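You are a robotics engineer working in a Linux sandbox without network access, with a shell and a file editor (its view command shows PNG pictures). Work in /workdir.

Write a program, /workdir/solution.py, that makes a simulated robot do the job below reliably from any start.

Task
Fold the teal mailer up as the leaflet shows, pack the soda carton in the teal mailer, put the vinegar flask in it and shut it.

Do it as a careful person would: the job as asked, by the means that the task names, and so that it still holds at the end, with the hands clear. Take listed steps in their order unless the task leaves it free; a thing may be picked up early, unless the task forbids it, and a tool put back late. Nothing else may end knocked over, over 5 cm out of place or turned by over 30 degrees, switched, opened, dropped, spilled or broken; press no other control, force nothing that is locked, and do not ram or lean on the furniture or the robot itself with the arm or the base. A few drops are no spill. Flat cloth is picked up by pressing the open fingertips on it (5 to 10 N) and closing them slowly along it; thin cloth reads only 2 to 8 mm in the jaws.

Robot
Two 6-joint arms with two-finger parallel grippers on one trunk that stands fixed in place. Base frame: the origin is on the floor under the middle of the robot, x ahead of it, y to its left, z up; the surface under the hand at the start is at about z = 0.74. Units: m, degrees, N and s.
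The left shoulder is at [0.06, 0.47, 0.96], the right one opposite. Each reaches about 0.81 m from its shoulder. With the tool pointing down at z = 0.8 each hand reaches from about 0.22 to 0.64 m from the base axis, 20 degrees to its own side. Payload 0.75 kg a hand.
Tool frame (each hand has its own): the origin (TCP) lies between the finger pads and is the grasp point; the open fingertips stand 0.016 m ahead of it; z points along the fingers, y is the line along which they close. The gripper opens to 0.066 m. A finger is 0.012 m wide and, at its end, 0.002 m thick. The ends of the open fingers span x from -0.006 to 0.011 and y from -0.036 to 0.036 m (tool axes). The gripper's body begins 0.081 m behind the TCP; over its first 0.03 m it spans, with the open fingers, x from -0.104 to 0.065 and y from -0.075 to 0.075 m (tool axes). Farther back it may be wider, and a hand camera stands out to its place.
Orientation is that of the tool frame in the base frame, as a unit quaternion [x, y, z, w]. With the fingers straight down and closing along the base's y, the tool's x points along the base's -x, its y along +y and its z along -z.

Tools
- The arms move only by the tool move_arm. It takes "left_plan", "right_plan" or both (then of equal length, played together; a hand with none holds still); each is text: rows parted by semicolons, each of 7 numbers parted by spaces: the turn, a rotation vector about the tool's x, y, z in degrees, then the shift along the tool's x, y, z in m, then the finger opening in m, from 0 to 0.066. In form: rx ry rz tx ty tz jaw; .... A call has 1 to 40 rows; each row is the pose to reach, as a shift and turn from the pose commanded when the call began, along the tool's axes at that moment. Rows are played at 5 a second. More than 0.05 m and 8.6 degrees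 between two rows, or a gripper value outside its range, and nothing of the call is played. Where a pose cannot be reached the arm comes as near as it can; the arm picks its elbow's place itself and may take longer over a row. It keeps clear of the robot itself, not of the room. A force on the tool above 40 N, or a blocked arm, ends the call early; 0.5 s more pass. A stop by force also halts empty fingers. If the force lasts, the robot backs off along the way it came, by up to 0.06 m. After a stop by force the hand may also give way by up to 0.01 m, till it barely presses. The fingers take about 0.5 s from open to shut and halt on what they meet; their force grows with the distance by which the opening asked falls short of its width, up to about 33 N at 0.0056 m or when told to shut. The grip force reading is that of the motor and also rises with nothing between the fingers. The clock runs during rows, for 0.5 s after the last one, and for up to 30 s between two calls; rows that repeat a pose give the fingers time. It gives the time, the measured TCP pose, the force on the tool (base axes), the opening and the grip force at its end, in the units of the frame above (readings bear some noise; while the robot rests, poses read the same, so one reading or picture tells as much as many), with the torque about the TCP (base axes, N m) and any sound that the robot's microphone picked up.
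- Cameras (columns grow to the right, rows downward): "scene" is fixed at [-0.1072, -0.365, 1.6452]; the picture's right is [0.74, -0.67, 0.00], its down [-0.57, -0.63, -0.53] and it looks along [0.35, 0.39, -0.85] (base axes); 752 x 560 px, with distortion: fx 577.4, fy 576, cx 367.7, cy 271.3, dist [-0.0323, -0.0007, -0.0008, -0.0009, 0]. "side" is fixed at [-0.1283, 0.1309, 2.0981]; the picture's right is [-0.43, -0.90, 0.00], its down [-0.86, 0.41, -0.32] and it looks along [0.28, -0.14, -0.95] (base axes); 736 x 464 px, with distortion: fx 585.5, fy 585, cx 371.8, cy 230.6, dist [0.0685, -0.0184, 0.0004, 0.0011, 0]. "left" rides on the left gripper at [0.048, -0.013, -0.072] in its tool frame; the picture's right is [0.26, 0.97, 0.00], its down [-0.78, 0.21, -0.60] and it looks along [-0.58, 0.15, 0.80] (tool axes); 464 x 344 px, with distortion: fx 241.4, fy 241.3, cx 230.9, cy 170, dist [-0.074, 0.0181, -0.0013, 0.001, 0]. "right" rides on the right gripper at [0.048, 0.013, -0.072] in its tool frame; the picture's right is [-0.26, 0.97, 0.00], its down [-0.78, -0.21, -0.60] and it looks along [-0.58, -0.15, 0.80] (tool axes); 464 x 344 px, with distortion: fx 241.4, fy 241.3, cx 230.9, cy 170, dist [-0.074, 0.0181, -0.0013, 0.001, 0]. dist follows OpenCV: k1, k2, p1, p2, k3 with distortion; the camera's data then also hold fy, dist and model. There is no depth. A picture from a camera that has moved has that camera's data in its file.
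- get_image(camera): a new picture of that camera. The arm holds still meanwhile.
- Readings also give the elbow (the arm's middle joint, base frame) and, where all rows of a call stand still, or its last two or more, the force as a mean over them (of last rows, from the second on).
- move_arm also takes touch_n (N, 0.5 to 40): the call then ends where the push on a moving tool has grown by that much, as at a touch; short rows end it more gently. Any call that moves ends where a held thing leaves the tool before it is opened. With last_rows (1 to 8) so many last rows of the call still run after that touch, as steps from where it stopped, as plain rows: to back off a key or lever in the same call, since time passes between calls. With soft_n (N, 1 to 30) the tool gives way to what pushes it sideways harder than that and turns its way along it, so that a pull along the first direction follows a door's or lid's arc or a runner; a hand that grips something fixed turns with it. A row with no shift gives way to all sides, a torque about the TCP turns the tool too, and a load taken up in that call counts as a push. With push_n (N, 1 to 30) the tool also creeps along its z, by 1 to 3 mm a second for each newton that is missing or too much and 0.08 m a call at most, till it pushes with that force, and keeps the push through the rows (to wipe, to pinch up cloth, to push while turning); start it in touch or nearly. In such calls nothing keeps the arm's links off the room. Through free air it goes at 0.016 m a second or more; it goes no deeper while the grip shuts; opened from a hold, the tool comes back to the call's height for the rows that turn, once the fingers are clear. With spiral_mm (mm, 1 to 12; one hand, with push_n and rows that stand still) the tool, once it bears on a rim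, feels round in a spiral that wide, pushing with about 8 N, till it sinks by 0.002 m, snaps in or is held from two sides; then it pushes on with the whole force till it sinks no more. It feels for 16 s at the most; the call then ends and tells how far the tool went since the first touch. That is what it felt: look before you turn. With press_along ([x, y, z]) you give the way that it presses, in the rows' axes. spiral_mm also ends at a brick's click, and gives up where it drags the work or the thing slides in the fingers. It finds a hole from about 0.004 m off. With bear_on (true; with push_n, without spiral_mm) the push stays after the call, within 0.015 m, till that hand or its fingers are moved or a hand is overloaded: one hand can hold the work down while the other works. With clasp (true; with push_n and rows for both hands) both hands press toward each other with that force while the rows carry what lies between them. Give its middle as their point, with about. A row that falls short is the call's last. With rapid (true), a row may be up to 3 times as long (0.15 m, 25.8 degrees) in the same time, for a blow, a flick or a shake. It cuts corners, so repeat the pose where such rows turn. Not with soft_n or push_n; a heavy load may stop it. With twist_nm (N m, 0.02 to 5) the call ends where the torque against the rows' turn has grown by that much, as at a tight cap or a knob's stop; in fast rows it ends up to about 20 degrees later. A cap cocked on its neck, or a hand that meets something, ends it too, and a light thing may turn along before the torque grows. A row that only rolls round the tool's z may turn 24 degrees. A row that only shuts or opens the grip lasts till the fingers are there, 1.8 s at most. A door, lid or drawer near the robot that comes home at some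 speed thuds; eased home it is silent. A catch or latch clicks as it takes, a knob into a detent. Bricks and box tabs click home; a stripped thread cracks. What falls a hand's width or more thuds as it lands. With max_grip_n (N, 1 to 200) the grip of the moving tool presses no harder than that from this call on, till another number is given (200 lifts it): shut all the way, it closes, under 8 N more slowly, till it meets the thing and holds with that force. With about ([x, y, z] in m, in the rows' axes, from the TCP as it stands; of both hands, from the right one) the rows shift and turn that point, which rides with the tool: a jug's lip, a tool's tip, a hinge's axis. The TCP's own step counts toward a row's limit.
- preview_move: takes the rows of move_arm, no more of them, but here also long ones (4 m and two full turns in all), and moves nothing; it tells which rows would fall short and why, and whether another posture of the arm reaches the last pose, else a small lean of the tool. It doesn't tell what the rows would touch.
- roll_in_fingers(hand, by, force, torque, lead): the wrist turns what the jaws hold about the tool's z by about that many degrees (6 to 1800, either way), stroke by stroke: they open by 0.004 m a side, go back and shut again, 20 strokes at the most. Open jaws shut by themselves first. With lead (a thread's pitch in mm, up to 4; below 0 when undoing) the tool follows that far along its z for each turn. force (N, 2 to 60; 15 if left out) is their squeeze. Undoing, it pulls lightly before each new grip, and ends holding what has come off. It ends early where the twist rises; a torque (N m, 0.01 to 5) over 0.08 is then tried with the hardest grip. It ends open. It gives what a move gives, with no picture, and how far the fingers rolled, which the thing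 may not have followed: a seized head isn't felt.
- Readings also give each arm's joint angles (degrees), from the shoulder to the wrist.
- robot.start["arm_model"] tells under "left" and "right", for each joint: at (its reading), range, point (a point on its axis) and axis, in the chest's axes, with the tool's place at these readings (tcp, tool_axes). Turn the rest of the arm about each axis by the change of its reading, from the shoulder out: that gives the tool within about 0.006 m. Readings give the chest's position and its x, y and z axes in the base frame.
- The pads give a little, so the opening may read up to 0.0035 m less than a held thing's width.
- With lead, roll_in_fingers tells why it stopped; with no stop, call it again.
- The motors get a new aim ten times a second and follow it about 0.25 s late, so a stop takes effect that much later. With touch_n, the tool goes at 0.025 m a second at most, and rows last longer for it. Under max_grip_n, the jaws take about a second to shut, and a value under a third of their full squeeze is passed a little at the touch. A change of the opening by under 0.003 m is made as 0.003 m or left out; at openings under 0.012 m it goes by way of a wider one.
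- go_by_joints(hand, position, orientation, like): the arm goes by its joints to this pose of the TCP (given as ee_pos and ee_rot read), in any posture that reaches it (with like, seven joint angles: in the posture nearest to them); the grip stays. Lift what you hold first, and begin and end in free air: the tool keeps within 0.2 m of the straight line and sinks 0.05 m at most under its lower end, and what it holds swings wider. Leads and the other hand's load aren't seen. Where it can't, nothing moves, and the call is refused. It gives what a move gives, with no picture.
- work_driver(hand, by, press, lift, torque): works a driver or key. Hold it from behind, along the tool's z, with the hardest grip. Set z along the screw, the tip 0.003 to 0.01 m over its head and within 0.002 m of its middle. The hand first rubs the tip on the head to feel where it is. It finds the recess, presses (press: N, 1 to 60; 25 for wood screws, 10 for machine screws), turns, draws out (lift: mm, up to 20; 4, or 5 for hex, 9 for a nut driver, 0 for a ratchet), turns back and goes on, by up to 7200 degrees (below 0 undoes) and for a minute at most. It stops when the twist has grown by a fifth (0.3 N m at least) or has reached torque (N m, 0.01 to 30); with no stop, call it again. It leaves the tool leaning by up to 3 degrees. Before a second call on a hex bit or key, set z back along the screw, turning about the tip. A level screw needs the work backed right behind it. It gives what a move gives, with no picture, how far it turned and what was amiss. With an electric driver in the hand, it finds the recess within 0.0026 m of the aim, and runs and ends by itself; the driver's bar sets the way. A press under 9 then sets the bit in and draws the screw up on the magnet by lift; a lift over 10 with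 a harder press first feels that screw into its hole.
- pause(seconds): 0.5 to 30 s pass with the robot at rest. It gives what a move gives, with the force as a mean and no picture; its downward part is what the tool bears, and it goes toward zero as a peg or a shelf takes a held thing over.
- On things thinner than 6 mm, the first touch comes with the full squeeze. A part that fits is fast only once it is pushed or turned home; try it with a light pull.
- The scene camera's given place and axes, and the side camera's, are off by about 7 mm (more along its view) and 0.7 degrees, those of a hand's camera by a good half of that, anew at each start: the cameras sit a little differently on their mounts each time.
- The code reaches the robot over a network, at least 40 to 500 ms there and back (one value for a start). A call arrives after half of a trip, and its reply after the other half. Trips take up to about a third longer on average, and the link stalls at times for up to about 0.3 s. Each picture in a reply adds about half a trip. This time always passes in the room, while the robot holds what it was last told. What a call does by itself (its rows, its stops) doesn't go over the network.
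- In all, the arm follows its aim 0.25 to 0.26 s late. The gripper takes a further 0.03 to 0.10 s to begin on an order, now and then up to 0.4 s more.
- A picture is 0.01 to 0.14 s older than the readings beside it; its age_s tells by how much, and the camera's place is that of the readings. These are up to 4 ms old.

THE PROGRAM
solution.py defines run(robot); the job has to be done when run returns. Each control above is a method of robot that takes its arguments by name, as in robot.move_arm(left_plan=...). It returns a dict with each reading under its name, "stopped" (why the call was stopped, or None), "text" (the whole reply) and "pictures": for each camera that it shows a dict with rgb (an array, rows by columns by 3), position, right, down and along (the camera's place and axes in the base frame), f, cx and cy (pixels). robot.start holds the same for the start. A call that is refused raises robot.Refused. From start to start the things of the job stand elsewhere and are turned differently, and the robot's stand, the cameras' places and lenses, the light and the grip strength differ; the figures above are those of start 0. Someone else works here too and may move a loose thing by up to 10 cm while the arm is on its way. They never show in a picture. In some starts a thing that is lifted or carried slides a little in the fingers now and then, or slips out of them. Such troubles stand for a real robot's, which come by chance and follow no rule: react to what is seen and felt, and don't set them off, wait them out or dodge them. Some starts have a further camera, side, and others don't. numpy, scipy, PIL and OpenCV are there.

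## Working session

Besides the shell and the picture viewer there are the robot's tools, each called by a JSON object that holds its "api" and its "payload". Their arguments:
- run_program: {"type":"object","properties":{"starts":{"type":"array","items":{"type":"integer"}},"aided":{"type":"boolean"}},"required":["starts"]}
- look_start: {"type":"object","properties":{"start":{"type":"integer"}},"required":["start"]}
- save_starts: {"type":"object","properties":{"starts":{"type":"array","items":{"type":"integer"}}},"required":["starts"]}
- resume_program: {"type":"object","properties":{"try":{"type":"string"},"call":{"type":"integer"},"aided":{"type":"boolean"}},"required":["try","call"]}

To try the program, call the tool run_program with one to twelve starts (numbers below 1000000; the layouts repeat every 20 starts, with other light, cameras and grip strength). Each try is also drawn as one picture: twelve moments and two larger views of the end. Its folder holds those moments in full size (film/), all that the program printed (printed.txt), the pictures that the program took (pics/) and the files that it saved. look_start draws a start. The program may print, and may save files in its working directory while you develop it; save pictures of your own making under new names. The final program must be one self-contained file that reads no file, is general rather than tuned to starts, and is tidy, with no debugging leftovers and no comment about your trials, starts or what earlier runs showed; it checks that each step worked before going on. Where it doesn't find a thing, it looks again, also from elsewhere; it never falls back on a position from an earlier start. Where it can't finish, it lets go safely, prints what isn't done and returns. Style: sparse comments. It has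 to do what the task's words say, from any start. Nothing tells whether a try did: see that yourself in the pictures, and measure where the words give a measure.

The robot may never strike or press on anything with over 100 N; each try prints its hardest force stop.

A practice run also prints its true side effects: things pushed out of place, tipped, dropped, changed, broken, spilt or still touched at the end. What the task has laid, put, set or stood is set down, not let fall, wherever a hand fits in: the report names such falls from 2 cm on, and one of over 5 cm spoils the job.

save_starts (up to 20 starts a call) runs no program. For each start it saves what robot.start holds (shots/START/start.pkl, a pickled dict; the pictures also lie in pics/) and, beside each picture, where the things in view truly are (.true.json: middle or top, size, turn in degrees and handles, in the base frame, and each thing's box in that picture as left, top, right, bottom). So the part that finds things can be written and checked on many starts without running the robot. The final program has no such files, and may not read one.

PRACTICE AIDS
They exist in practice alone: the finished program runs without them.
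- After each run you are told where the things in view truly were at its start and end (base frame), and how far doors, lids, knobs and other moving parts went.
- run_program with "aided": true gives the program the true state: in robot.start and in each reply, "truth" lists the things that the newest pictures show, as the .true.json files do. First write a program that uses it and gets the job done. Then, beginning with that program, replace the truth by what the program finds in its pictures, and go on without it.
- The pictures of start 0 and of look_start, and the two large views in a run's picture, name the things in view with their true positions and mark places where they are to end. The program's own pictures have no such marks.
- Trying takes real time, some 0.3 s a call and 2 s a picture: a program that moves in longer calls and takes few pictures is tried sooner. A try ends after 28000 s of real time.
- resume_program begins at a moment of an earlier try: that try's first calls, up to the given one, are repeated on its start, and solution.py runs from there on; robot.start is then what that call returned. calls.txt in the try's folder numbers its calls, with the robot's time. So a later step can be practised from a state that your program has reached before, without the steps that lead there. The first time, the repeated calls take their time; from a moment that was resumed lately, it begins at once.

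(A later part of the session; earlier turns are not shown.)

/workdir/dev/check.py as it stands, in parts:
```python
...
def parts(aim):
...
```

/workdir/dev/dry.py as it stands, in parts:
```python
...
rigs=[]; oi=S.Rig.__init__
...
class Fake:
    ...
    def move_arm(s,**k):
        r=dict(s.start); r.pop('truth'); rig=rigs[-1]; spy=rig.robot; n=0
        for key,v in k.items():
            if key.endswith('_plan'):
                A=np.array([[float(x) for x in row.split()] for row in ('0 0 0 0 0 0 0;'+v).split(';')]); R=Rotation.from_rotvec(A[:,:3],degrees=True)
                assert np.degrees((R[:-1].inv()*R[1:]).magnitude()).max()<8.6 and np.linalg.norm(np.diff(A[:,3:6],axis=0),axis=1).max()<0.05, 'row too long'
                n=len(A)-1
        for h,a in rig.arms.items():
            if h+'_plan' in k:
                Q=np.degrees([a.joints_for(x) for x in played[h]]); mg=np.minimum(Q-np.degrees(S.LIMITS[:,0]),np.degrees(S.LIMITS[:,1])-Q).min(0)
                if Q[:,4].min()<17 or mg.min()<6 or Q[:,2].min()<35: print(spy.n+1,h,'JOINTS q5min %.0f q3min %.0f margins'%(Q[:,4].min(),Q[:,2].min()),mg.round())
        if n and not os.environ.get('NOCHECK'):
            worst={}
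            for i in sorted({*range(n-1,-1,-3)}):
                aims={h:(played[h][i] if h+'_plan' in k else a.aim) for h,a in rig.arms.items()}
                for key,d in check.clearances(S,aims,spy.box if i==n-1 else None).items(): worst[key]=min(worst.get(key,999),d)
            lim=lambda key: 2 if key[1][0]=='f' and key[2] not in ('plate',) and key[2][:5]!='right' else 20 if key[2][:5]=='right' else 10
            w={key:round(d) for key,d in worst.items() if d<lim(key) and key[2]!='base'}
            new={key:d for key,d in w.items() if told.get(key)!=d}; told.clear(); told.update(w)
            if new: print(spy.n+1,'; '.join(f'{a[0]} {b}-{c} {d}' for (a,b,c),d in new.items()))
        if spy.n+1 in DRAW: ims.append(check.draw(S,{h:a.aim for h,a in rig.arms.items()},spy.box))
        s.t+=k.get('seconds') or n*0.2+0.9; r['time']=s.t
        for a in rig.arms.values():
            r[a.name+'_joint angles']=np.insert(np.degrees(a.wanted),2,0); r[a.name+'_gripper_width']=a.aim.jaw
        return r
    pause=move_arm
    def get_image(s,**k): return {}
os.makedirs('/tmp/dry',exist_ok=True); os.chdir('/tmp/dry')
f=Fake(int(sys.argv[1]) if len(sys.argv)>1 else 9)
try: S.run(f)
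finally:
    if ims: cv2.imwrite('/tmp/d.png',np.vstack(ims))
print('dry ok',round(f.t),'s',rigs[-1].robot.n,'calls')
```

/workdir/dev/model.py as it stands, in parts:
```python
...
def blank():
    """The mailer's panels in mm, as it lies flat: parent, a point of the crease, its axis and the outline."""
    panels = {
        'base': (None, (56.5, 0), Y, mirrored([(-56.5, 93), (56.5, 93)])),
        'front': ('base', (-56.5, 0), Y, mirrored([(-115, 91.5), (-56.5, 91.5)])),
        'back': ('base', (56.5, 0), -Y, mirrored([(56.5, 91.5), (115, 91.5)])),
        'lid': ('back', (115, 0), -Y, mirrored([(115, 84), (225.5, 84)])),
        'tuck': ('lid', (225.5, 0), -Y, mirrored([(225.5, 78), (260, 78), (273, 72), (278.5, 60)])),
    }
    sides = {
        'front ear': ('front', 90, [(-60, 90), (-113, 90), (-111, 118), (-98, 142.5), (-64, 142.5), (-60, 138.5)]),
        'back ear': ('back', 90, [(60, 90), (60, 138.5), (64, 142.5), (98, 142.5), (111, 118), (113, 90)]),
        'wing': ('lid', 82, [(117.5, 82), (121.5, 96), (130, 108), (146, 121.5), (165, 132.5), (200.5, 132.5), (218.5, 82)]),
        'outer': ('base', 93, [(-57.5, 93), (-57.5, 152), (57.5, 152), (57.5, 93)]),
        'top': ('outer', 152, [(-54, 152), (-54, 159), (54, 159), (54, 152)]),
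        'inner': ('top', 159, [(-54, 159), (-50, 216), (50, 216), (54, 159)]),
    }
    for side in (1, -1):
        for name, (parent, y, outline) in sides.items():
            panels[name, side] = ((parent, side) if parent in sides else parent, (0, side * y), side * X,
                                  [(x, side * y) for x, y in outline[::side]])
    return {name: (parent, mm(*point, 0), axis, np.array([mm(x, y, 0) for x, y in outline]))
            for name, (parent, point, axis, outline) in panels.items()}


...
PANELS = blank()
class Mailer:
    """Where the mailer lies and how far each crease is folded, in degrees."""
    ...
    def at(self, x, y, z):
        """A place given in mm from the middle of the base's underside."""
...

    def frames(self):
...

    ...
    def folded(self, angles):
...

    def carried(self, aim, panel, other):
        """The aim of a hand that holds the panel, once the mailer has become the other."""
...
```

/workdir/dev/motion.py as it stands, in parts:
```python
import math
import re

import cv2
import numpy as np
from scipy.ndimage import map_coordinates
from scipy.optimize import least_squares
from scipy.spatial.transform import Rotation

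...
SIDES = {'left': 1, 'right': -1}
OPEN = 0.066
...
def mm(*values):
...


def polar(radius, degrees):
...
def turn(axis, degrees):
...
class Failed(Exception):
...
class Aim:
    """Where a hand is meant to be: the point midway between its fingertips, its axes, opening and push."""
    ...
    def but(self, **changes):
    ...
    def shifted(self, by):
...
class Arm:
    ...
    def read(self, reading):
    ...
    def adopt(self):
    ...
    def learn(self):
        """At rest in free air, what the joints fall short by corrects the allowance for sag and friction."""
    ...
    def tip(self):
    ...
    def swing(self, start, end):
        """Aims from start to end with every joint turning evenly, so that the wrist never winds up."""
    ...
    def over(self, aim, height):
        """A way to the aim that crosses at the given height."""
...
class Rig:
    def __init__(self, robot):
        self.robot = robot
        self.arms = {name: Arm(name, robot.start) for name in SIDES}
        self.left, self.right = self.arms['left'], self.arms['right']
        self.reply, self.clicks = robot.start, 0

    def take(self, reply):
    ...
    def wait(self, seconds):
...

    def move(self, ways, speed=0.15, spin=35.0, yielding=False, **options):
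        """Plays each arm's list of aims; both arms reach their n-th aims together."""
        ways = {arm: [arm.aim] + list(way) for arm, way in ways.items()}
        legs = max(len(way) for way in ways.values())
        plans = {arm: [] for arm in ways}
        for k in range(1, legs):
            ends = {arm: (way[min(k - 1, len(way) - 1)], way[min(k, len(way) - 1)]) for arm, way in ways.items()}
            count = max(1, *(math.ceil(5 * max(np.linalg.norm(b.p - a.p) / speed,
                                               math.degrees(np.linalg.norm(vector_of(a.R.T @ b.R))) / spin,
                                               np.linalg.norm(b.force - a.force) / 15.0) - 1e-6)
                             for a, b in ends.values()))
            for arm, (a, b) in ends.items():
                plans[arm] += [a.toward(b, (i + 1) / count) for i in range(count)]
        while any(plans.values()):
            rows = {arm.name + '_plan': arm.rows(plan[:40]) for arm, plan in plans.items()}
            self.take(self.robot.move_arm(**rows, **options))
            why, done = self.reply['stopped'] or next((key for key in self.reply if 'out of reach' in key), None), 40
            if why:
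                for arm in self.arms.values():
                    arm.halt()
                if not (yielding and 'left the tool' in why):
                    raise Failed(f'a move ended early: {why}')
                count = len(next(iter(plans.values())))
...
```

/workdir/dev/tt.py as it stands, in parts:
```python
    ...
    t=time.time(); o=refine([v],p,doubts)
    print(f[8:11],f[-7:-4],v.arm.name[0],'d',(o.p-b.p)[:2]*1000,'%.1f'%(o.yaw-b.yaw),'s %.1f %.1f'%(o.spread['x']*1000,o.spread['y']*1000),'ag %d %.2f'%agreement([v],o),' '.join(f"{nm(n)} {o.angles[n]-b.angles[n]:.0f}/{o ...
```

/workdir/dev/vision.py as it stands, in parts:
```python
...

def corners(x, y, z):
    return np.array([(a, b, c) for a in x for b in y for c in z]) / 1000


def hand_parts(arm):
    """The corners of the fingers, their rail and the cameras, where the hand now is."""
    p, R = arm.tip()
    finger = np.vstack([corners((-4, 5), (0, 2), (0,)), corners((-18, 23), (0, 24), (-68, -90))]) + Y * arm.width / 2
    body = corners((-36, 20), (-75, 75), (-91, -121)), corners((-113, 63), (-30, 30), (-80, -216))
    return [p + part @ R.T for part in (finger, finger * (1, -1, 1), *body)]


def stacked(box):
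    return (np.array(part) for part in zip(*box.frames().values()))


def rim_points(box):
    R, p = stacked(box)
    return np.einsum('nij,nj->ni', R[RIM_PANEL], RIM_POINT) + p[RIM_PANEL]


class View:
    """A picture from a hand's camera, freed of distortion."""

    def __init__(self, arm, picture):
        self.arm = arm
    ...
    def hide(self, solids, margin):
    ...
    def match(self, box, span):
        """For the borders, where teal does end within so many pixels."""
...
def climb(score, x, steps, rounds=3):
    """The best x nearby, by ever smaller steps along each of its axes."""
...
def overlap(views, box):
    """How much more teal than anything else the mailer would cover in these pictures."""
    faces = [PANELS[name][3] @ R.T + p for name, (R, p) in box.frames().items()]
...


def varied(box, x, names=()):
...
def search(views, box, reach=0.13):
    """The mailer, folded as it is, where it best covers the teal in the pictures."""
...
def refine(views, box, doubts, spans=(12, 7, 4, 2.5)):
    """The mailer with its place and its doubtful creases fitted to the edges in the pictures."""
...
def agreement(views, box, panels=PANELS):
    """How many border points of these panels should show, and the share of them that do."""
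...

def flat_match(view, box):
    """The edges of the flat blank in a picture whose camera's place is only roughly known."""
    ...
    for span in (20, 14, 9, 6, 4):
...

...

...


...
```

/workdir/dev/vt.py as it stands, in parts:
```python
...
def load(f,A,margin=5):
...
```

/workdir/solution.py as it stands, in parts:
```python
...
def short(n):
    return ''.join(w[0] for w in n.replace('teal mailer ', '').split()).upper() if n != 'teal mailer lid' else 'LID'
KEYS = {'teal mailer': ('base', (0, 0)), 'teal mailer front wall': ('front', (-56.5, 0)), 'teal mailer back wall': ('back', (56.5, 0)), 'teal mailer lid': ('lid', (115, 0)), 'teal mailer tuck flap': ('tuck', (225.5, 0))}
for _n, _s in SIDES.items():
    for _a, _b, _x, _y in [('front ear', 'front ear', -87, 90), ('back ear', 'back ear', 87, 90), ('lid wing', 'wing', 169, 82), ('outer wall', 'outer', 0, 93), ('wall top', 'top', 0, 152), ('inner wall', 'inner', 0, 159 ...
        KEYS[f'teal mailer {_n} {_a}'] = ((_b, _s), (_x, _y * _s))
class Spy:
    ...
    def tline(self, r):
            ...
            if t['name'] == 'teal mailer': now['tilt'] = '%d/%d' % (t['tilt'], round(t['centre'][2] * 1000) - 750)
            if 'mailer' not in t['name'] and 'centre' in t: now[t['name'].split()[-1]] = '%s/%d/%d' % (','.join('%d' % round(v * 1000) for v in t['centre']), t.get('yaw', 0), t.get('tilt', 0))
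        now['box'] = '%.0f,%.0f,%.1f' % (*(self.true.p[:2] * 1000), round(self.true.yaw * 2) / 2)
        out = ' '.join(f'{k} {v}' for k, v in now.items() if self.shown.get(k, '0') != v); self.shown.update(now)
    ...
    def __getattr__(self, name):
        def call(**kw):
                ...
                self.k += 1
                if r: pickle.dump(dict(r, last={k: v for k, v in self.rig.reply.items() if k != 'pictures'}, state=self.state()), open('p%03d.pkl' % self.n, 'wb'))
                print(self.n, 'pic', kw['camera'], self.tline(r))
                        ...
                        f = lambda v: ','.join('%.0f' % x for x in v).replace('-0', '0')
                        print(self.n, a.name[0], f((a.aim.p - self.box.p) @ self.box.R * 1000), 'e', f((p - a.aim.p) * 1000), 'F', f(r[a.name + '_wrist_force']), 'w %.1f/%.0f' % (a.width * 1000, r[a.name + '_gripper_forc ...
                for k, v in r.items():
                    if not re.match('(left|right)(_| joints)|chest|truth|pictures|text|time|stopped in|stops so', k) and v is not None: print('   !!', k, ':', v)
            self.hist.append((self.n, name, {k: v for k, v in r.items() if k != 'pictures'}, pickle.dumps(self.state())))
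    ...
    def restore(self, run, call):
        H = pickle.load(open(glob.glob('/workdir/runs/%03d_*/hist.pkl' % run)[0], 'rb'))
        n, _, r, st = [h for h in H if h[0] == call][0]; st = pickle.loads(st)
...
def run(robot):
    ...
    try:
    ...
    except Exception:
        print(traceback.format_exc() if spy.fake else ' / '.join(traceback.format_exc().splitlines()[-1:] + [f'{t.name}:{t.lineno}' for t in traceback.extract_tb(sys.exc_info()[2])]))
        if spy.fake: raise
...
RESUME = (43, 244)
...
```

```bash
cd /workdir; mkdir -p dev/old; cp dev/steps.py dev/devlib.py dev/dry.py dev/motion.py dev/old/; mv dev/e[0-9]*.py dev/old/
python3 - <<'E'
s=open('dev/motion.py').read()
s=s.replace("""        self.left, self.right = self.arms['left'], self.arms['right']
""","""        self.left, self.right = self.arms['left'], self.arms['right']
        self.left.other, self.right.other = self.right, self.left
""")
s=s.replace("""    def move(self, ways""","""    def picture(self, arm):
        reply = self.robot.get_image(camera=arm.name)
        self.clicks += str(reply.get('heard')).count('click')
        return reply['pictures'][arm.name]

    def move(self, ways""")
open('dev/motion.py','w').write(s)
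s=open('dev/model.py').read()
s+='''

def corners(x, y, z):
    return np.array([(a, b, c) for a in x for b in y for c in z]) / 1000


class Item:
    """A thing to pack, as solids of one colour each; the first colour is the one that gives it away."""

    def __init__(self, name, width, height, parts):
        self.name, self.width, self.height, self.parts = name, width, height, parts
        self.p, self.yaw = None, 0.0

    def solids(self, p, yaw):
        return [p + part @ turn(Z, yaw).T for part in self.parts.values()]


def carton():
    return Item('soda carton', 55, 30, {'yellow': corners((-45, 45), (-27.5, 27.5), (0, 30))})


def flask():
    body = np.vstack([corners((-48, 30), (-20, 20), (3, 21)), corners((-45, 27), (-23, 23), (3, 21))])
    return Item('vinegar flask', 46, 24, {'green': corners((32, 48), (-8, 8), (6, 18)), 'white': body})
'''
open('dev/model.py','w').write(s)
s=open('dev/vision.py').read()
s=s.replace('''def corners(x, y, z):
    return np.array([(a, b, c) for a in x for b in y for c in z]) / 1000


''','')
s=s.replace('''def flat_match(''','''def merit(views, box):
    due, share = agreement(views, box)
    return due * (share - 0.5) + overlap(views, box) / 20


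def track(views, box, doubts, unsure):
    """The mailer as the pictures show it. Each unsure crease is tried from several angles."""
    doubts = {**doubts, **dict.fromkeys(unsure, 15.0)}
    best = lambda guesses: max((refine(views, guess, doubts) for guess in guesses), key=lambda fit: merit(views, fit))
    fit = best([box, varied(box, climb(lambda x: overlap(views, varied(box, x)), np.zeros(3), (0.008, 0.008, 4)))])
    for lost in (False, True):
        if lost and agreement(views, fit)[1] > 0.75:
            break
        if lost:
            fit = best([fit, search(views, box)])
        for name, angles in unsure.items():
            fit = best([fit, *(fit.folded({name: angle}) for angle in angles)])
    return fit


def flat_match(''')
open('dev/vision.py','w').write(s)
E
cat > dev/steps.py <<'E'


def require(condition, trouble):
    if not condition:
        raise Failed(trouble)


class Folder:
    """The hand movements that fold the mailer. Places are in mm, given for the left hand and mirrored for the right."""

    def __init__(self, rig, box):
        self.rig, self.box = rig, box

    def aim(self, arm, place, facing, lean=(0, 0), jaw=0.0, force=(0, 0, 0)):
        mirror = np.array([1, arm.side, 1])
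        return self.box.aim(mirror * place, arm.side * facing, mirror[:2] * lean, jaw, mirror * force)

    def go(self, arm, *aims, **options):
        self.rig.move({arm: aims}, **options)

    def reach(self, arm, aim, height=80):
        self.go(arm, *arm.over(aim, self.box.at(0, 0, height)[2]))
        arm.learn()

    def grip(self, arm, width, force=200):
        self.go(arm, arm.aim.but(jaw=0), max_grip_n=force)
        require(-2.4 < arm.width * 1000 - width < 4, f'the {arm.name} hand missed its hold')

    def take(self, arm, grip, width=3, back=45, height=80):
        self.reach(arm, grip.shifted(-grip.R[:, 2] * back / 1000), height)
        self.go(arm, grip, speed=0.06)
        self.grip(arm, width)

    def bear(self, arm, newtons):
        self.go(arm, arm.aim.but(force=-newtons * Z), yielding=True)

    def let_go(self, arm, jaw=0.0, back=40):
        loose = arm.aim.shifted(0)
        self.go(arm, loose, loose.but(jaw=jaw / 1000), loose.but(jaw=jaw / 1000), max_grip_n=200, yielding=True)
        self.go(arm, arm.aim.shifted(-loose.R[:, 2] * back / 1000), speed=0.08)
        arm.learn()

    def pin(self, arm, x, y, lean=(0, 30), facing=180, jaw=0.0, newtons=18):
        down = self.aim(arm, (x, y, 3), facing, lean, jaw)
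        self.reach(arm, down.shifted(mm(0, 0, 15)))
        self.go(arm, down, down.but(force=-newtons * Z), speed=0.03)

    def pry(self, arm):
        """Presses a pad against the back ear's edge and lifts it by friction, so that its crease takes a set."""
        def aim(degrees, push=0.0, press=0.0, gap=0.0):
            (y, z), against = polar(53, degrees), np.array([0, *polar(1, 0.7 * degrees)])
            pad = self.aim(arm, (78, 90 + y + gap, z), 180, (0, 8), 45, -push * against - press * Z)
            return pad.but(p=pad.p + pad.R[:, 1] * np.sign(pad.R[2, 1]) * pad.jaw / 2)

        first = max(0.0, self.box.angles['back ear', arm.side] - 3)
        press = 2 if first < 2 else 0
        self.reach(arm, aim(first, gap=9).shifted(mm(0, 0, 15)))
        self.go(arm, aim(first, gap=9), aim(first, 0, press, gap=9), aim(first, 0, press), *[aim(first, 8.5, press)] * 2, speed=0.03)
        self.go(arm, *(aim(degrees, 7) for degrees in np.linspace(first + 10, 65, 5)), speed=0.035)
        self.box.angles['back ear', arm.side] = 31
        self.go(arm, aim(65), aim(65, gap=12).shifted(mm(0, 0, 20)), speed=0.06)

    def back_ear(self, arm):
        def aim(degrees, radius):
            y, z = polar(radius, degrees)
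            return self.aim(arm, (82, 90 + y, 1.5 + z), 180, (0, 30))

        self.reach(arm, aim(30, 78))
        self.box.angles['back ear', arm.side] = 170
        self.go(arm, aim(3, 62), *(aim(degrees, 38) for degrees in np.linspace(6, 166, 9)), speed=0.06)
        self.box.angles['back ear', arm.side] = 88
        self.go(arm, aim(135, 40), aim(100, 42), aim(60, 50), aim(55, 80), speed=0.08)

    def crank(self, arm, panel, angles, place=None):
        """Brings the mailer to these crease angles, and squarely to the place, by the panel that the hand holds."""
        box, way = self.box, []
        start = box.folded({})
        for part in np.linspace(0, 1, 2 + int(max(abs(angles[key] - start.angles[key]) for key in angles) / 12))[1:]:
            box.angles.update({key: start.angles[key] * (1 - part) + angles[key] * part for key in angles})
            if place is not None:
                box.p[:2], box.yaw = start.p[:2] + (place - start.p[:2]) * part, start.yaw * (1 - part)
            way.append(start.carried(arm.aim, panel, box))
        self.go(arm, *way, speed=0.06, yielding=True)
        require(arm.width > 0.0006, f'the mailer slipped from the {arm.name} hand')

    def take_back(self, arm):
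        ear = 'back ear', arm.side
        square = self.box.folded({ear: 90, 'back': 0})
        self.take(arm, square.carried(self.aim(arm, (82, 90, 24), 180, (18, 0), 30), ear, self.box))

    def take_front(self, arm):
        upright = self.box.folded({'base': 0, 'front': 90})
        tilt = self.box.angles['base'] - 8
        held = self.box.folded({'base': tilt, 'back': tilt, 'front': 60 - tilt})
        grip = upright.carried(self.aim(arm, (-56.5, 45, 31.5), 90, jaw=66), 'front', held)
        self.reach(arm, grip.shifted(-grip.R[:, 2] * 0.05), 130)
        self.go(arm, grip, speed=0.06)
        self.box.angles.update(held.angles)
        self.go(arm, grip.but(jaw=0.03), grip.but(jaw=0.015), grip.but(jaw=0), grip.but(jaw=0), yielding=True)
        require(arm.width > 0.0006, f'the {arm.name} hand missed the front wall')

    def front_wall(self, arm):
        def aim(degrees, radius, push=0.0):
            x, z = polar(1, degrees)
            return self.aim(arm, (-56.5 - radius * x, 64, 1.5 + radius * z), 15, (-4, 13), 0, (push * z, 0, push * x))

        self.reach(arm, aim(45, 85))
        self.go(arm, aim(25, 60), aim(45, 47), aim(70, 44), aim(95, 44, 3), speed=0.05)
        self.box.angles['front'] = 145
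        self.go(arm, aim(120, 45, 5), aim(138, 46, 9), speed=0.05)
        self.rig.wait(8)
        self.box.angles.update({'front': 87, ('front ear', 1): -10, ('front ear', -1): -10})
        self.go(arm, aim(110, 50), aim(60, 55), aim(60, 80), speed=0.08)

    def front_ear(self, arm):
        """One finger stays outside the wall while the other sweeps the ear round, till both squeeze it flat."""
        def aim(degrees, jaw, z=30):
            x, y = np.array([-61, 64]) + polar(jaw / 2, degrees)
            return self.aim(arm, (x, y, z), 90 + degrees, (-degrees / 25, 22), jaw)

        self.reach(arm, aim(95, 66).shifted(self.box.R @ mm(-25, 0, 0)))
        self.go(arm, aim(90, 66), aim(70, 64), aim(50, 55), speed=0.05, yielding=True)
        self.go(arm, aim(30, 46), aim(12, 36), aim(0, 28), speed=0.05, yielding=True)
        self.box.angles['front ear', arm.side] = 168
        self.go(arm, aim(0, 18), aim(0, 9), aim(0, 9), speed=0.05, yielding=True)
        self.box.angles['front ear', arm.side] = 90
        self.go(arm, aim(0, 28), aim(25, 46), aim(45, 62), aim(45, 62, 75), speed=0.06, yielding=True)

    def heel_over(self, arm):
        """Tips the mailer by its front wall onto a side flap and back, which leaves that flap raised."""
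        upright = self.box.folded({'front': 90})
        self.take(arm, upright.carried(self.aim(arm, (-56.5, 45, 28), 90, jaw=30), 'front', self.box))
        level, crease = arm.aim, self.box.at(0, 93 * arm.side, 1.5)

        def aim(degrees):
            R = turn(self.box.R[:, 0], -arm.side * degrees)
            return level.but(p=crease + R @ (level.p - crease), R=R @ level.R, force=-2 * Z)

        self.go(arm, *map(aim, (10, 21, 32, 44)), speed=0.06)
        self.go(arm, *map(aim, (32, 21, 10)), level, speed=0.06)
        self.box.angles['outer', arm.side] = 16
        self.let_go(arm, 30, 45)

    def hold_back(self, arm):
        """Stands the back wall up by its ear and keeps the mailer pressed down by it."""
        ear, box = ('back ear', arm.side), self.box
        held, first = box.folded({ear: 90, 'back': 87}), box.folded({ear: 80})
        self.take(arm, held.carried(self.aim(arm, (26, 90, 16), 0, (-30, 0), 40), ear, first), back=50)
        box.angles.update(first.angles)
        self.crank(arm, ear, {ear: 90, 'back': 87})
        self.bear(arm, 12)

    def at_wall(self, arm, y, z, lean=0, jaw=0.0, facing=0):
        """A pose at the side wall, by the inner fingertip's place."""
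        across, down = polar(jaw / 2, lean)
        return self.aim(arm, (-12, y + across, z - down), facing, (-4, lean), jaw)

    def side_wall(self, arm):
        """Sweeps the side flap up, then rolls it over the ears and down between the jaws."""
        aim = partial(self.at_wall, arm)

        def arc(radius, degrees, lean, facing):
            y, z = polar(radius, degrees)
            return aim(93 + y, 1.5 + z, lean, 0, facing)

        def expect(*angles):
            self.box.angles.update({(name, arm.side): angle for name, angle in zip(('outer', 'top', 'inner'), angles)})

        self.reach(arm, aim(228, 12, 35, 0, 75))
        self.go(arm, aim(212, 9, 38, 0, 75), speed=0.06)
        expect(88, 8, 8)
        self.go(arm, arc(112, 12, 38, 72), arc(105, 26, 38, 65), arc(102, 42, 35, 50),
                arc(100, 60, 30, 30), arc(100, 78, 22, 12), arc(98, 96, 15, 0), speed=0.05)
        expect(90, 98, 10)
        self.go(arm, aim(70, 91, 15, 15), aim(61, 79, 15, 50), aim(58, 64, 15, 54), aim(61, 48, 12, 43), aim(64, 35, 8, 35),
                speed=0.04, yielding=True)
        self.rig.wait(6)
        expect(90, 98, 60)
        self.go(arm, aim(68, 22, 3, 30), aim(70, 12, 0, 27), speed=0.04, yielding=True)
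        expect(90, 81, 98)

    def seat(self, arm):
        """A hard pinch brings the tabs over their slots; a light one, drawn down the wall, lets them drop in."""
        aim = partial(self.at_wall, arm)
        self.go(arm, aim(76, 12, 0, 19), aim(84, 12, 0, 11), aim(89.5, 12), aim(89.5, 12), speed=0.04, yielding=True)
        down = arm.aim.but(force=-10 * Z)
        self.go(arm, down, *[down.but(jaw=arm.width + 0.0002)] * 6, yielding=True)
        self.let_go(arm, 24, 65)

    def press_wall(self, arm):
        down = self.aim(arm, (0, 86, 63), 90, (-8, 0), 40)
        self.reach(arm, down.shifted(mm(0, 0, 12)))
        self.go(arm, down, down.but(force=-15 * Z), speed=0.03)
        self.let_go(arm, 40, 20)

    def hold_side(self, arm):
        self.take(arm, self.aim(arm, (-15, 89.5, 35), 0, (-8, 0), 36), 10, 40)
        self.bear(arm, 6)

    def lean_lid(self, arm):
        def aim(degrees):
            z, x = polar(75, degrees)
            return self.aim(arm, (51 + x, 50, 60 + z), 0, (-35, 0))

        self.reach(arm, aim(-20))
        self.box.angles['lid'] = -36
        self.go(arm, aim(0), aim(18), aim(36), speed=0.06)
        self.box.angles['lid'] = -9
        self.go(arm, aim(-20))

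    def hold_tuck(self, arm):
        upright = self.box.folded({'back': 90, 'lid': 0, 'tuck': 0})
        self.take(arm, upright.carried(self.aim(arm, (56.5, 45, 190), 90, (0, 27), 44), 'tuck', self.box), 3, 50, 200)

    def wing(self, arm):
        """One finger stays behind the lid while the other sweeps the wing round and flat against it."""
        upright = self.box.folded({'back': 90, 'lid': 0})

        def aim(degrees, radius, push=0.0, behind=8):
            y, x = polar(1, degrees)
            jaw = max(0.0, radius * x + behind)
            place = 56.5 - radius * x + jaw / 2, 82 + radius * y, 124
            return upright.carried(self.aim(arm, place, 270, (0, 56), jaw, (-push * y, -push * x, 0)), 'lid', self.box)

        self.reach(arm, aim(-15, 80), 120)
        self.go(arm, aim(-30, 48), aim(0, 40, 3), aim(25, 42, 3), aim(50, 42, 2.5), aim(75, 40, 2), aim(100, 37, 2), speed=0.05)
        self.box.angles['wing', arm.side] = 170
        self.go(arm, aim(125, 34, 1.5, 3), aim(150, 32, 1, 2), *[aim(168, 30, 0, 2)] * 8, speed=0.05, yielding=True)
        self.box.angles['wing', arm.side] = 96
        self.go(arm, aim(140, 34), aim(105, 34), aim(70, 42), aim(35, 70), speed=0.08, yielding=True)

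    def steady(self, arm):
        """Both fingertips bear on top of a side wall, clear of the lid's way."""
        down = self.aim(arm, (-5, 87, 64), 270, (0, 45), 60)
        self.reach(arm, down.shifted(mm(0, 15 * arm.side, 15)), 100)
        self.go(arm, down.shifted(mm(0, 0, 6)), down, down.but(force=-18 * Z), speed=0.03)

    def tuck_in(self, arm):
        """Astride the lid's ridge, one fingertip steers the tuck flap inside the front wall; the other presses the lid home."""
        def astride(lid, tuck, lean=0, push=0.0):
            ridge = np.add((56.5, 60), polar(110.5, 90 + lid))
            front = ridge + polar(38, 90 + lid + tuck) + polar(1.5, lid + tuck)
            across, out = np.array(polar(1, -lean)), np.array(polar(1, lid))
            jaw = np.clip(((ridge - front) @ out + 2.5) / (across @ out), 46, 66)
            x, z = front + across * jaw / 2
            return self.aim(arm, (x, 0, z + 1.4), 90, (lean, 20), jaw, (push * out[1], 0, -push * out[0]))

        def on_lid(radius, lid, push):
            z, x = polar(radius, lid)
            return self.aim(arm, (28 - x, 0, 54 + z), 90, (-18, 20), 60, -push * Z)

        angles = self.box.angles
        first = astride(angles['lid'] + angles['back'] - 90, angles['tuck'])
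        self.reach(arm, first.shifted(mm(0, 0, 25)), 225)
        angles.update(lid=65, tuck=109)
        self.go(arm, first, astride(0, 70, 0, 2), astride(10, 82, 0, 3), astride(25, 88, 0, 3.5), astride(38, 96, 0, 3.5),
                astride(47, 109, -4, 3.3), astride(54, 111, -10, 3.2), astride(60, 111, -15, 3), astride(66, 108, -18, 2.5),
                speed=0.03, yielding=True)
        angles.update(lid=91, tuck=88)
        self.go(arm, on_lid(72, 69, 2), on_lid(85, 76, 3), on_lid(88, 84, 3), on_lid(88, 90, 3), on_lid(88, 91, 8), speed=0.03)
        self.rig.wait(6)
        self.let_go(arm, 60, 50)
E
cat > dev/job.py <<'E'


WORK = np.array([0.365, 0.0])
LOOKOUTS = ((0, 190, 190), 100, (0, 15)), ((-40, 130, 260), 140, (-10, 0)), ((80, 170, 230), 70, (0, 20))
GAUGE_POSES = (((120, 130, 120), 10, (-5, 25)), ((80, 140, 70), 0, (-30, 0)), ((100, 160, 80), 80, (15, 25)),
               ((-20, 150, 110), 100, (-10, 20)), ((-10, 150, 70), 125, (-15, 0)), ((-20, 120, 70), 175, (0, 5)),
               ((30, 110, 110), 200, (15, 30)), ((60, 130, 120), 265, (0, 50)), ((-40, 120, 90), 240, (0, 35)))


class Job(Folder):
    """The stages of the job. Each begins and ends with both hands free, and can be begun again."""

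    def __init__(self, rig):
        super().__init__(rig, Mailer([0.33, 0.0, 0.745]))
        self.carton, self.flask = carton(), flask()
        self.latched, self.flat_place = set(), WORK

    def stages(self):
        left, right = self.rig.left, self.rig.right
        return {
            'find the mailer': self.gauge,
            'make room for folding': self.make_room,
            'fold the left back ear': partial(self.fold_back_ear, left),
            'fold the right back ear': partial(self.fold_back_ear, right),
            'raise the back and front walls': partial(self.raise_walls, left),
            'fold the front wall and its left ear': partial(self.fold_front, left),
            'roll in the left wall': partial(self.roll_side, left, self.hold_back),
            'fold the right front ear': partial(self.fold_last_ear, right),
            'roll in the right wall': partial(self.roll_side, right, self.hold_side),
            'pack the soda carton': partial(self.pack, self.carton, 30),
            'put the vinegar flask in': partial(self.pack, self.flask, -34),
            'fold the left wing': partial(self.fold_wing, left),
            'fold the right wing': partial(self.fold_wing, right),
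            'shut the mailer': partial(self.shut, left),
        }

    def views(self, aims, height=100, margin=5):
        self.rig.move({arm: arm.over(aim, self.box.at(0, 0, height)[2]) + [aim] for arm, aim in aims.items()})
        views = []
        for arm in aims:
            arm.learn()
            view = View(arm, self.rig.picture(arm))
            ahead = [part for part in hand_parts(arm.other) if ((part - view.p) @ view.R[:, 2]).min() > 0.01]
            view.hide(hand_parts(arm)[:2] + ahead, margin)
            views.append(view)
        return views

    def look(self, *arms, unsure=None, away=170):
        """Brings what is known of the mailer up to date, from beside it."""
        arms, angles = arms or (self.rig.left, self.rig.right), self.box.angles
        views = self.views({arm: self.aim(arm, (-20, away, 115), 92 + 8 * arm.side * (1 - len(arms)), (-10, 20), 66) for arm in arms})
        fixed = {(name, side) for name in ('outer', 'top', 'inner', 'front ear', 'back ear') for side in self.latched}
        doubts = {name: 4.0 for name in PANELS if name not in fixed and (angles[name] or name == 'lid' and angles['back'])}
        fit = track(views, self.box, doubts, unsure or {})
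        due, share = agreement(views, fit)
        require(due > 40 and share > 0.55, 'the mailer does not look as it should')
        self.box.p, self.box.yaw = fit.p, fit.yaw
        angles.update(fit.angles)

    def park(self, arm):
        self.reach(arm, self.aim(arm, (0, 300, 130), 100, (0, 10), 66))

    def stand_back(self):
        """Lets go of whatever the hands hold and lifts them clear."""
        for arm in self.rig.arms.values():
            arm.adopt()
        for arm in self.rig.arms.values():
            with suppress(Failed):
                self.let_go(arm, min(66, arm.width * 1000 + 20) if arm.width > 0.0006 else 0, 55)

    def gauge(self):
        """Finds the flat blank, and measures each hand's errors on it."""
        arms = self.rig.arms.values()
        for pose in LOOKOUTS:
            views = self.views({arm: self.aim(arm, *pose, 66) for arm in arms}, margin=18)
            found = search(views, self.box, 0.21)
            if overlap(views, found) > 3000:
                break
        else:
            raise Failed('no teal mailer is in sight')
        self.box.p[:2] = np.clip(found.p[:2], (0.3, -0.07), (0.35, 0.07))
        views = [view for pose in GAUGE_POSES for view in self.views({arm: self.aim(arm, *pose, 66) for arm in arms}, 60, 18)]
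        self.box = calibrate(views, found)
        require(agreement(views, self.box)[1] > 0.75, 'the pictures of the blank do not agree')
        self.flat_place = np.array([np.clip(self.box.p[0] + 0.01, 0.3, 0.345), WORK[1]])

    def make_room(self):
        for item in (self.carton, self.flask):
            self.locate(item)
            x, y, _ = np.abs(np.vstack(item.solids(item.p, item.yaw))).T
            if np.any(y < np.where(x < WORK[0] + 0.08, 0.27, 0.22)):
                arm = self.pick(item)
                self.set_down(arm, item, Aim((WORK[0] + 0.135, 0.28 * arm.side, self.box.p[2] + 0.008), upright(180 * arm.side)))
        self.look()
        if np.linalg.norm(self.box.p[:2] - self.flat_place) > 0.025 or abs(self.box.yaw) > 5:
            arm = self.rig.left if self.box.p[1] > 0 else self.rig.right
            self.park(arm.other)
            self.pin(arm, 30, 30, (0, 10), 90, 66, 7)
            self.crank(arm, 'base', {'base': 0}, self.flat_place)
            self.let_go(arm, 66)
            self.look()
            require(np.linalg.norm(self.box.p[:2] - self.flat_place) < 0.03 and abs(self.box.yaw) < 8, 'the blank did not slide')

    def fold_back_ear(self, arm):
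        ear, angles = ('back ear', arm.side), self.box.angles
        self.pin(arm.other, 42, 15)
        self.look(arm, unsure={ear: (0, 30, 60, 90)})
        for _ in range(6):
            if angles[ear] > 76:
                break
            (self.pry if angles[ear] < 22 else self.back_ear)(arm)
            self.look(arm, unsure={ear: (0, 15, 30, 50, 70, 90)})
        self.let_go(arm.other)
        self.look(arm.other)
        require(angles[ear] > 72, 'the ear does not stay up')

    def raise_walls(self, arm):
        other, angles = arm.other, self.box.angles
        ear = 'back ear', other.side
        if angles['front'] < 42:
            self.take_back(other)
            self.crank(other, ear, {'back': 55}, WORK)
            self.crank(other, ear, {'back': 80})
            self.rig.wait(5)
            self.crank(other, ear, {'back': 55})
            self.crank(other, ear, {'back': 33}, self.flat_place)
            self.crank(other, ear, {'base': 31})
            self.take_front(arm)
            self.let_go(other, 30, 55)
            self.reach(other, self.aim(other, (0, 190, 140), 100, (-5, 20), 66), 100)
            self.crank(arm, 'front', {'base': 0, 'front': 70, 'back': 35}, (self.flat_place + WORK) / 2)
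            self.crank(arm, 'front', {'front': 120}, WORK)
            self.crank(arm, 'front', {'front': 75})
            self.let_go(arm, 40, 45)
            angles['front'] = 57
            self.look(unsure={'front': (0, 25, 50), 'back': (20, 40)})
        require(angles['front'] > 42 and angles['back'] > 22, 'the walls do not stay up')

    def fold_front(self, arm):
        ear, angles = ('front ear', arm.side), self.box.angles
        self.pin(arm.other, 22, 32, (0, 21))
        self.look(arm)
        if angles['front'] < 80 and angles[ear] < 20:
            self.front_wall(arm)
            self.look(arm, unsure={'front': (55, 70)})
            require(angles['front'] > 80, 'the front wall does not stand')
        self.fold_front_ear(arm)
        self.let_go(arm.other, 0, 80)

    def fold_front_ear(self, arm):
        ear, angles = ('front ear', arm.side), self.box.angles
        if angles[ear] < 78:
            self.front_ear(arm)
            self.look(arm, unsure={ear: (0, 30, 60)})
        require(angles[ear] > 78, 'the ear does not stay in')

    def fold_last_ear(self, arm):
        self.hold_side(arm.other)
        if self.box.angles['lid'] > -6:
            self.lean_lid(arm)
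        self.look(arm)
        self.fold_front_ear(arm)
        self.let_go(arm.other, 30, 50)

    def roll_side(self, arm, hold):
        outer, rig = ('outer', arm.side), self.rig
        if self.box.angles[outer] < 9:
            self.park(arm.other)
            self.look(arm)
            self.heel_over(arm)
            self.look(unsure={outer: (0, 16)})
            require(self.box.angles[outer] > 9, 'the side flap does not stay up')
        hold(arm.other)
        self.look(arm)
        clicks = rig.clicks
        self.side_wall(arm)
        self.seat(arm)
        if rig.clicks < clicks + 2:
            self.press_wall(arm)
        require(rig.clicks >= clicks + 2, 'the tabs did not click home')
        self.latched.add(arm.side)
        self.box.angles.update({(ear, arm.side): 90 for ear in ('front ear', 'back ear')})
        self.let_go(arm.other, 30, 60)
        self.look()

    def locate(self, item):
        raise NotImplementedError

    def pick(self, item):
        arm = self.rig.left if item.p[1] > self.box.p[1] else self.rig.right
        facing = arm.side * ((arm.side * item.yaw - 10) % 180 + 10)
        grip = Aim(item.p + mm(0, 0, 8), turn(Z, facing) @ upright(0, (-8, 0)), OPEN)
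        self.views({arm: grip.shifted(mm(0, 0, 50))})
        self.go(arm, grip, speed=0.06)
        self.grip(arm, item.width, 10)
        self.go(arm, arm.aim.shifted(mm(0, 0, 12)), speed=0.06)
        return arm

    def set_down(self, arm, item, aim):
        aim = aim.but(R=aim.R @ upright(0).T @ upright(0, (-8, 0)), jaw=0)
        self.go(arm, *arm.over(aim, arm.aim.p[2]), speed=0.06)
        self.go(arm, aim.but(jaw=(item.width + 6) / 1000), max_grip_n=200)
        self.go(arm, arm.aim.shifted(mm(0, 0, 70)), speed=0.08)
        item.p = aim.p - mm(0, 0, 8)

    def pack(self, item, y):
        self.locate(item)
        self.park((self.rig.left if item.p[1] > self.box.p[1] else self.rig.right).other)
        arm = self.pick(item)
        near, put = (self.aim(arm, place, 0, (-8, 0)) for place in ((-10, 200, 22), (2, y * arm.side, 11)))
        self.go(arm, *arm.swing(arm.aim, near))
        self.go(arm, near.shifted(mm(0, 0, 58)), put.shifted(self.box.R @ mm(-12, 0, 69)), put.shifted(mm(0, 0, 62)))
        self.set_down(arm, item, self.aim(arm, (2, y * arm.side, 11), 0))
        self.look()

    def fold_wing(self, arm):
        wing, angles = ('wing', arm.side), self.box.angles
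        if angles[wing] < 86:
            self.hold_tuck(arm.other)
            self.bear(arm.other, 6)
            self.look(arm, away=200)
            self.wing(arm)
            self.let_go(arm.other, 30, 45)
            self.look(unsure={wing: (0, 30, 55, 80)}, away=200)
        require(angles[wing] > 86, 'the wing does not stay in')

    def shut(self, arm):
        angles = self.box.angles
        self.steady(arm.other)
        if angles['tuck'] < 35:
            self.hold_tuck(arm)
            self.crank(arm, 'tuck', {'tuck': 100, 'lid': -17})
            self.rig.wait(3)
            self.crank(arm, 'tuck', {'tuck': 52, 'lid': -7})
            self.let_go(arm, 30, 45)
        self.tuck_in(arm)
        self.let_go(arm.other, 60)
        self.look(unsure={'lid': (50, 70, 80), 'tuck': (50,)})
        require(angles['lid'] > 85, 'the lid does not stay shut')


def run(robot):
    job = Job(Rig(robot))
    stages = job.stages()
    for done, (name, stage) in enumerate(stages.items()):
        for attempt in range(4):
            try:
                if attempt and done:
                    job.look()
                stage()
                break
            except Failed as trouble:
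                print(f'Trying to {name}: {trouble}.')
                job.stand_back()
        else:
            print('Not done: ' + ', '.join(list(stages)[done:]) + '.')
            return
    print('The mailer is folded, packed and shut.')
E
python3 - <<'E'
s=open('/workdir/dev/motion.py').read()
s=s.replace("import re\n","import re\nfrom contextlib import suppress\nfrom functools import partial\n").replace("from scipy.optimize import least_squares\n","")
s=s.replace("""            self.take(self.robot.move_arm(**rows, **options))
""","""            try:
                self.take(self.robot.move_arm(**rows, **options))
            except self.robot.Refused as refusal:
                raise Failed(f'a move was refused: {refusal}') from refusal
""")
open('/workdir/dev/motion.py','w').write(s)
E
cat > dev/devlib.py <<'E'

# ---------------- dev only
import sys, pickle, os, glob, traceback, time
from scipy.optimize import least_squares
np.set_printoptions(precision=1, suppress=True, linewidth=200)
_LOG = []; _print = print
def print(*a, **k):
    if not _LOG: _LOG.append(open('log.txt', 'w'))
    _LOG[0].write(' '.join(str(x) for x in a) + '\n'); _LOG[0].flush()
    if str(a[0])[:6] in ('Trying', 'Not do', 'The ma', 'CRASH '): _print(str(a[0])[:160])
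KEYS = {'teal mailer': ('base', (0, 0)), 'teal mailer front wall': ('front', (-56.5, 0)), 'teal mailer back wall': ('back', (56.5, 0)), 'teal mailer lid': ('lid', (115, 0)), 'teal mailer tuck flap': ('tuck', (225.5, 0))}
for _n, _s in SIDES.items():
    for _a, _b, _x, _y in [('front ear', 'front ear', -87, 90), ('back ear', 'back ear', 87, 90), ('lid wing', 'wing', 169, 82), ('outer wall', 'outer', 0, 93), ('wall top', 'top', 0, 152), ('inner wall', 'inner', 0, 159)]:
        KEYS[f'teal mailer {_n} {_a}'] = ((_b, _s), (_x, _y * _s))
def nm(n): return n.upper()[:5] if isinstance(n, str) else 'LR'[n[1] < 0] + ''.join(w[0] for w in n[0].split())
class Spy:
    def __init__(self, robot):
        self.robot = robot; self.n = 0; self.job = None; self.hist = []; self.truth = {}; self.shown = {}; self.stage = 0
        self.Refused = getattr(robot, 'Refused', KeyError)
        self.start = robot.start; self.fake = getattr(robot, 'fake', 0) == 1
        self.true = Mailer([0.34, 0, 0.749]); self.note(self.start)
    def note(self, r):
        T = r.get('truth') or []
        for t in T:
            self.truth[t['name']] = t
            if t['name'] in KEYS and 'now' in t: self.true.angles[KEYS[t['name']][0]] = t['now']
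        T = [t for t in T if t['name'] in KEYS]
        if len(T) < 3: return
        b = self.true
        def res(x):
            b.p[:2], b.yaw = x[:2], x[2]; F = b.frames()
            return np.ravel([(F[KEYS[t['name']][0]][0] @ mm(*KEYS[t['name']][1], 0) + F[KEYS[t['name']][0]][1] - t.get('pivot', t['centre']))[:2] for t in T]) * 1000
        res(least_squares(res, [*b.p[:2], b.yaw], loss='soft_l1', x_scale=[.001, .001, 1], max_nfev=6).x)
    def tline(self, r):
        if not self.truth: return '-'
        now = {nm(KEYS[t['name']][0]): '%d' % round(t['now']) for t in r.get('truth') or [] if 'now' in t}
        for t in r.get('truth') or []:
            if t['name'] == 'teal mailer': now['tilt'] = '%d' % t['tilt']
            if 'mailer' not in t['name'] and 'board' not in t['name'] and 'centre' in t: now[t['name'].split()[-1]] = '%s/%d/%d' % (','.join('%d' % (round(v * 500) * 2) for v in t['centre']), t.get('yaw', 0), t.get('tilt', 0))
        now['box'] = '%.0f,%.0f,%.1f' % (*(self.true.p[:2] * 1000), round(self.true.yaw * 2) / 2)
        out = ' '.join(f'{k} {v}' for k, v in now.items() if self.shown.get(k, '0') != v); self.shown.update(now)
        return out
    def __getattr__(self, name):
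        def call(**kw):
            self.save()
            try: r = getattr(self.robot, name)(**kw)
            finally: self.n += 1
            self.note(r); job = self.job
            where = [t.name for t in traceback.extract_stack()[:-1] if t.name not in ('move', 'go', 'wait', 'picture', 'views', 'logged', '<listcomp>')][-1][:10]
            if name == 'get_image':
                t = self.tline(r)
                if t and t != '-': print(self.n, 'pic', t)
                if r: pickle.dump(dict(r, last={k: v for k, v in job.rig.reply.items() if k != 'pictures'}, state=self.state(), where=where), open('p%03d.pkl' % self.n, 'wb'))
            elif 'time' in r:
                for a in job.rig.arms.values():
                    a.read(r)
                    if a.name + '_plan' in kw:
                        p, R = a.tip()
                        f = lambda v: ','.join('%.0f' % x for x in v).replace('-0', '0')
                        print(self.n, where, a.name[0], f((a.aim.p - job.box.p) @ job.box.R * 1000), 'e', f((p - a.aim.p) * 1000), 'F', f(r[a.name + '_wrist_force']), 'w %.1f/%.0f' % (a.width * 1000, r[a.name + '_gripper_force']), '|', self.tline(r))
            for k, v in r.items():
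                if not re.match('(left|right)(_| joints)|chest|truth|pictures|text|time|stopped in|stops so', k) and v is not None: print(self.n, '  !!', k, ':', v)
            self.hist.append([self.n, name, {k: v for k, v in r.items() if k != 'pictures'}, None])
            return r
        return call
    def save(self):
        if self.hist and self.hist[-1][3] is None: self.hist[-1][3] = pickle.dumps(self.state())
    def state(self):
        plain = lambda v: ('Aim', vars(v)) if isinstance(v, Aim) else v; j = self.job
        return dict(arms={n: {k: plain(v) for k, v in vars(a).items() if k != 'other'} for n, a in j.rig.arms.items()}, truth=self.truth, box=vars(j.box), true=vars(self.true), stage=self.stage,
                    job={k: v for k, v in vars(j).items() if k not in ('rig', 'box', 'carton', 'flask') and not callable(v)}, items=[vars(j.carton), vars(j.flask)], clicks=j.rig.clicks,
                    reply={k: v for k, v in j.rig.reply.items() if k != 'pictures'})
    def restore(self, run, call):
        H = pickle.load(open(glob.glob('/workdir/runs/%03d_*/hist.pkl' % run)[0], 'rb'))
        st = pickle.loads([h for h in H if h[0] == call][0][3]); self.start = pickle.load(open('/workdir/shots/0/start.pkl', 'rb'))
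        j = self.job = _Job(Rig(self)); self.n = call; self.truth = st['truth']; self.stage = st['stage']
        vars(j.box).update(st['box']); vars(self.true).update(st['true']); vars(j).update(st['job']); j.rig.reply = st['reply']; j.rig.clicks = st['clicks']
        for it, d in zip((j.carton, j.flask), st['items']): it.p, it.yaw = d['p'], d['yaw']
        for n, d in st['arms'].items():
            for k, v in d.items(): setattr(j.rig.arms[n], k, Aim(**v[1]) if isinstance(v, tuple) and isinstance(v[0], str) else v)
class Stop(Exception): pass
_Job, _run, _track, _calibrate = Job, run, track, calibrate
def run(robot):
    global Job, track, calibrate
    spy = Spy(robot)
    if RESUME: spy.restore(*RESUME)
    else: spy.job = _Job(Rig(spy))
    job = spy.job; first = spy.stage
    def logged(k, name, stage):
        if k < first: return
        spy.stage = k; spy.save(); print('==', k, name, 'after call', spy.n, 't', job.rig.reply['time'])
        if k > LAST: raise Stop
        stage()
    job.stages = lambda: {name: partial(logged, k, name, stage) for k, (name, stage) in enumerate(_Job.stages(job).items())}
    Job = lambda rig: job
    def track(views, box, *a):
        t = time.process_time(); fit = _track(views, box, *a); T = spy.true if spy.truth else box
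        print(spy.n, 'LOOK', ''.join(v.arm.name[0] for v in views), '%.0f,%.0f,%.1f' % (*fit.p[:2] * 1000, fit.yaw), 'err %.1f,%.1f,%.1f' % (*(fit.p - T.p)[:2] * 1000, fit.yaw - T.yaw), 'ag %d %.2f' % agreement(views, fit),
              *(f'{nm(n)} {fit.angles[n]:.0f}({T.angles[n]:.0f})' for n in PANELS if abs(fit.angles[n] - T.angles[n]) > 2.5 or n in a[-1]), '%.0fs' % (time.process_time() - t))
        return fit
    def calibrate(views, box):
        fit = _calibrate(views, box)
        print(spy.n, 'CAL', fit.p * 1000, 'err', (fit.p - spy.true.p) * 1000, '%.1f' % fit.yaw, 'ag %d %.2f' % agreement(views, fit), 'min %.2f' % min(agreement([v], fit)[1] for v in views), *(f'{np.degrees(a.zero)} {a.mount[:3] * 1000}' for a in job.rig.arms.values()))
        return fit
    if 'patch' in globals(): patch(job, spy)
    try: _run(spy)
    except Stop: pass
    except Exception:
        print('CRASH ' + ' / '.join(traceback.format_exc().splitlines()[-1:] + [f'{t.name}:{t.lineno}' for t in traceback.extract_tb(sys.exc_info()[2])][::-1]))
        if spy.fake: raise
    spy.save(); pickle.dump(spy.hist, open('hist.pkl', 'wb'))
E
cat > dev/extra.py <<'E'
def locate(self, item):
    spy = self.rig.robot
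    arm = self.rig.left if item is self.carton else self.rig.right
    self.views({arm: Aim((0.33, 0.33 * arm.side, 0.96), upright(180 * arm.side, (15, 0)), OPEN)})
    t = spy.truth[item.name]; item.p, item.yaw = np.array([*t['centre'][:2], self.box.p[2]]), t['yaw']
_Job.locate = locate
E
cat > dev/mk.sh <<'E'
# usage: sh dev/mk.sh [LAST_STAGE] [RUN CALL]   -> dev build of solution.py
cd /workdir; (cat dev/motion.py dev/model.py dev/vision.py dev/steps.py dev/job.py dev/devlib.py dev/extra.py; echo "LAST = ${1:-99}"; if [ -n "$2" ]; then echo "RESUME = ($2, $3)"; else echo "RESUME = None"; fi) > solution.py; python3 -m py_compile solution.py
E
python3 - <<'E'
s=open('/workdir/dev/dry.py').read()
s=s.replace("rig=rigs[-1]; spy=rig.robot","rig=rigs[0]; spy=rig.robot; spy.box=spy.job.box").replace("rigs[-1].robot.n","rigs[0].robot.n")
s=s.replace("def get_image(s,**k): return {}","""def get_image(s,**k): return {}
def patch(job,spy):
    def views(aims,height=100,margin=5): job.rig.move({arm: arm.over(aim, job.box.at(0, 0, height)[2]) + [aim] for arm, aim in aims.items()}); return []
    def locate(item,*a,**k):
        t=spy.truth[item.name]
        if item.p is None: item.p,item.yaw=np.array([*t['centre'][:2],0.749]),t['yaw']
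    job.views=views; job.locate=locate; S.require=lambda *a:None; S.track=lambda v,b,*a:b; S.agreement=lambda *a:(99,1); S.overlap=lambda *a:1e9
    S.search=S.calibrate=lambda *a:spy.true.folded({})
S.patch=patch
import traceback
def where(): return '/'.join([t.name for t in traceback.extract_stack() if t.name not in ('move','go','wait','call','move_arm','where','views','logged','reach','take')][-1:])""")
s=s.replace("print(spy.n+1,","print(spy.n+1,where(),")
open('/workdir/dev/dry.py','w').write(s)
E
cat > dev/dry.sh <<'E'
cd /workdir; python3 dev/dry.py ${1:-9} 2>&1 | grep -v "${ALL:-^[0-9]* [a-z_]* . f[+-]-[a-zA-Z ]* -\?[0-9]\(; . f[+-]-[a-zA-Z ]* -\?[0-9]\)*$}" | tail -${2:-40}
E
sh dev/mk.sh; time sh dev/dry.sh 0 70
```

```text
35 pin l rail-back earL 7
53 crank r cam-front 10; r cam-front earR 10
64 crank l rail-plate 6; l f+-front -1; l f--front -1
71 pin r rail-back earR 8
113 press_wall l rail-lid 5; l rail-tuck 3
114 press_wall l rail-lid 2; l rail-wingL 2; l f--outerL 1; l f--topL -1; l f--innerL -1
116 let_go l rail-tuck 6
118 let_go l d405-right rail 9
119 look l d405-right rail 5
162 press_wall l rail-right d405 11; r f+-outerR 1; r f+-topR -1; r f+-innerR -1
166 let_go l rail-right d405 1
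170 pick l rail-plate 9; l f--plate 4
219 crank left JOINTS q5min 16 q3min 59 margins [115.  32.  46.  38.  53. 105.]
221 crank left JOINTS q5min 17 q3min 102 margins [115.  42.  65.  40.  79. 106.]
The mailer is folded, packed and shut.
dry ok 663 s 232 calls
real	0m12.849s
user	0m12.219s
sys	0m0.331s
```

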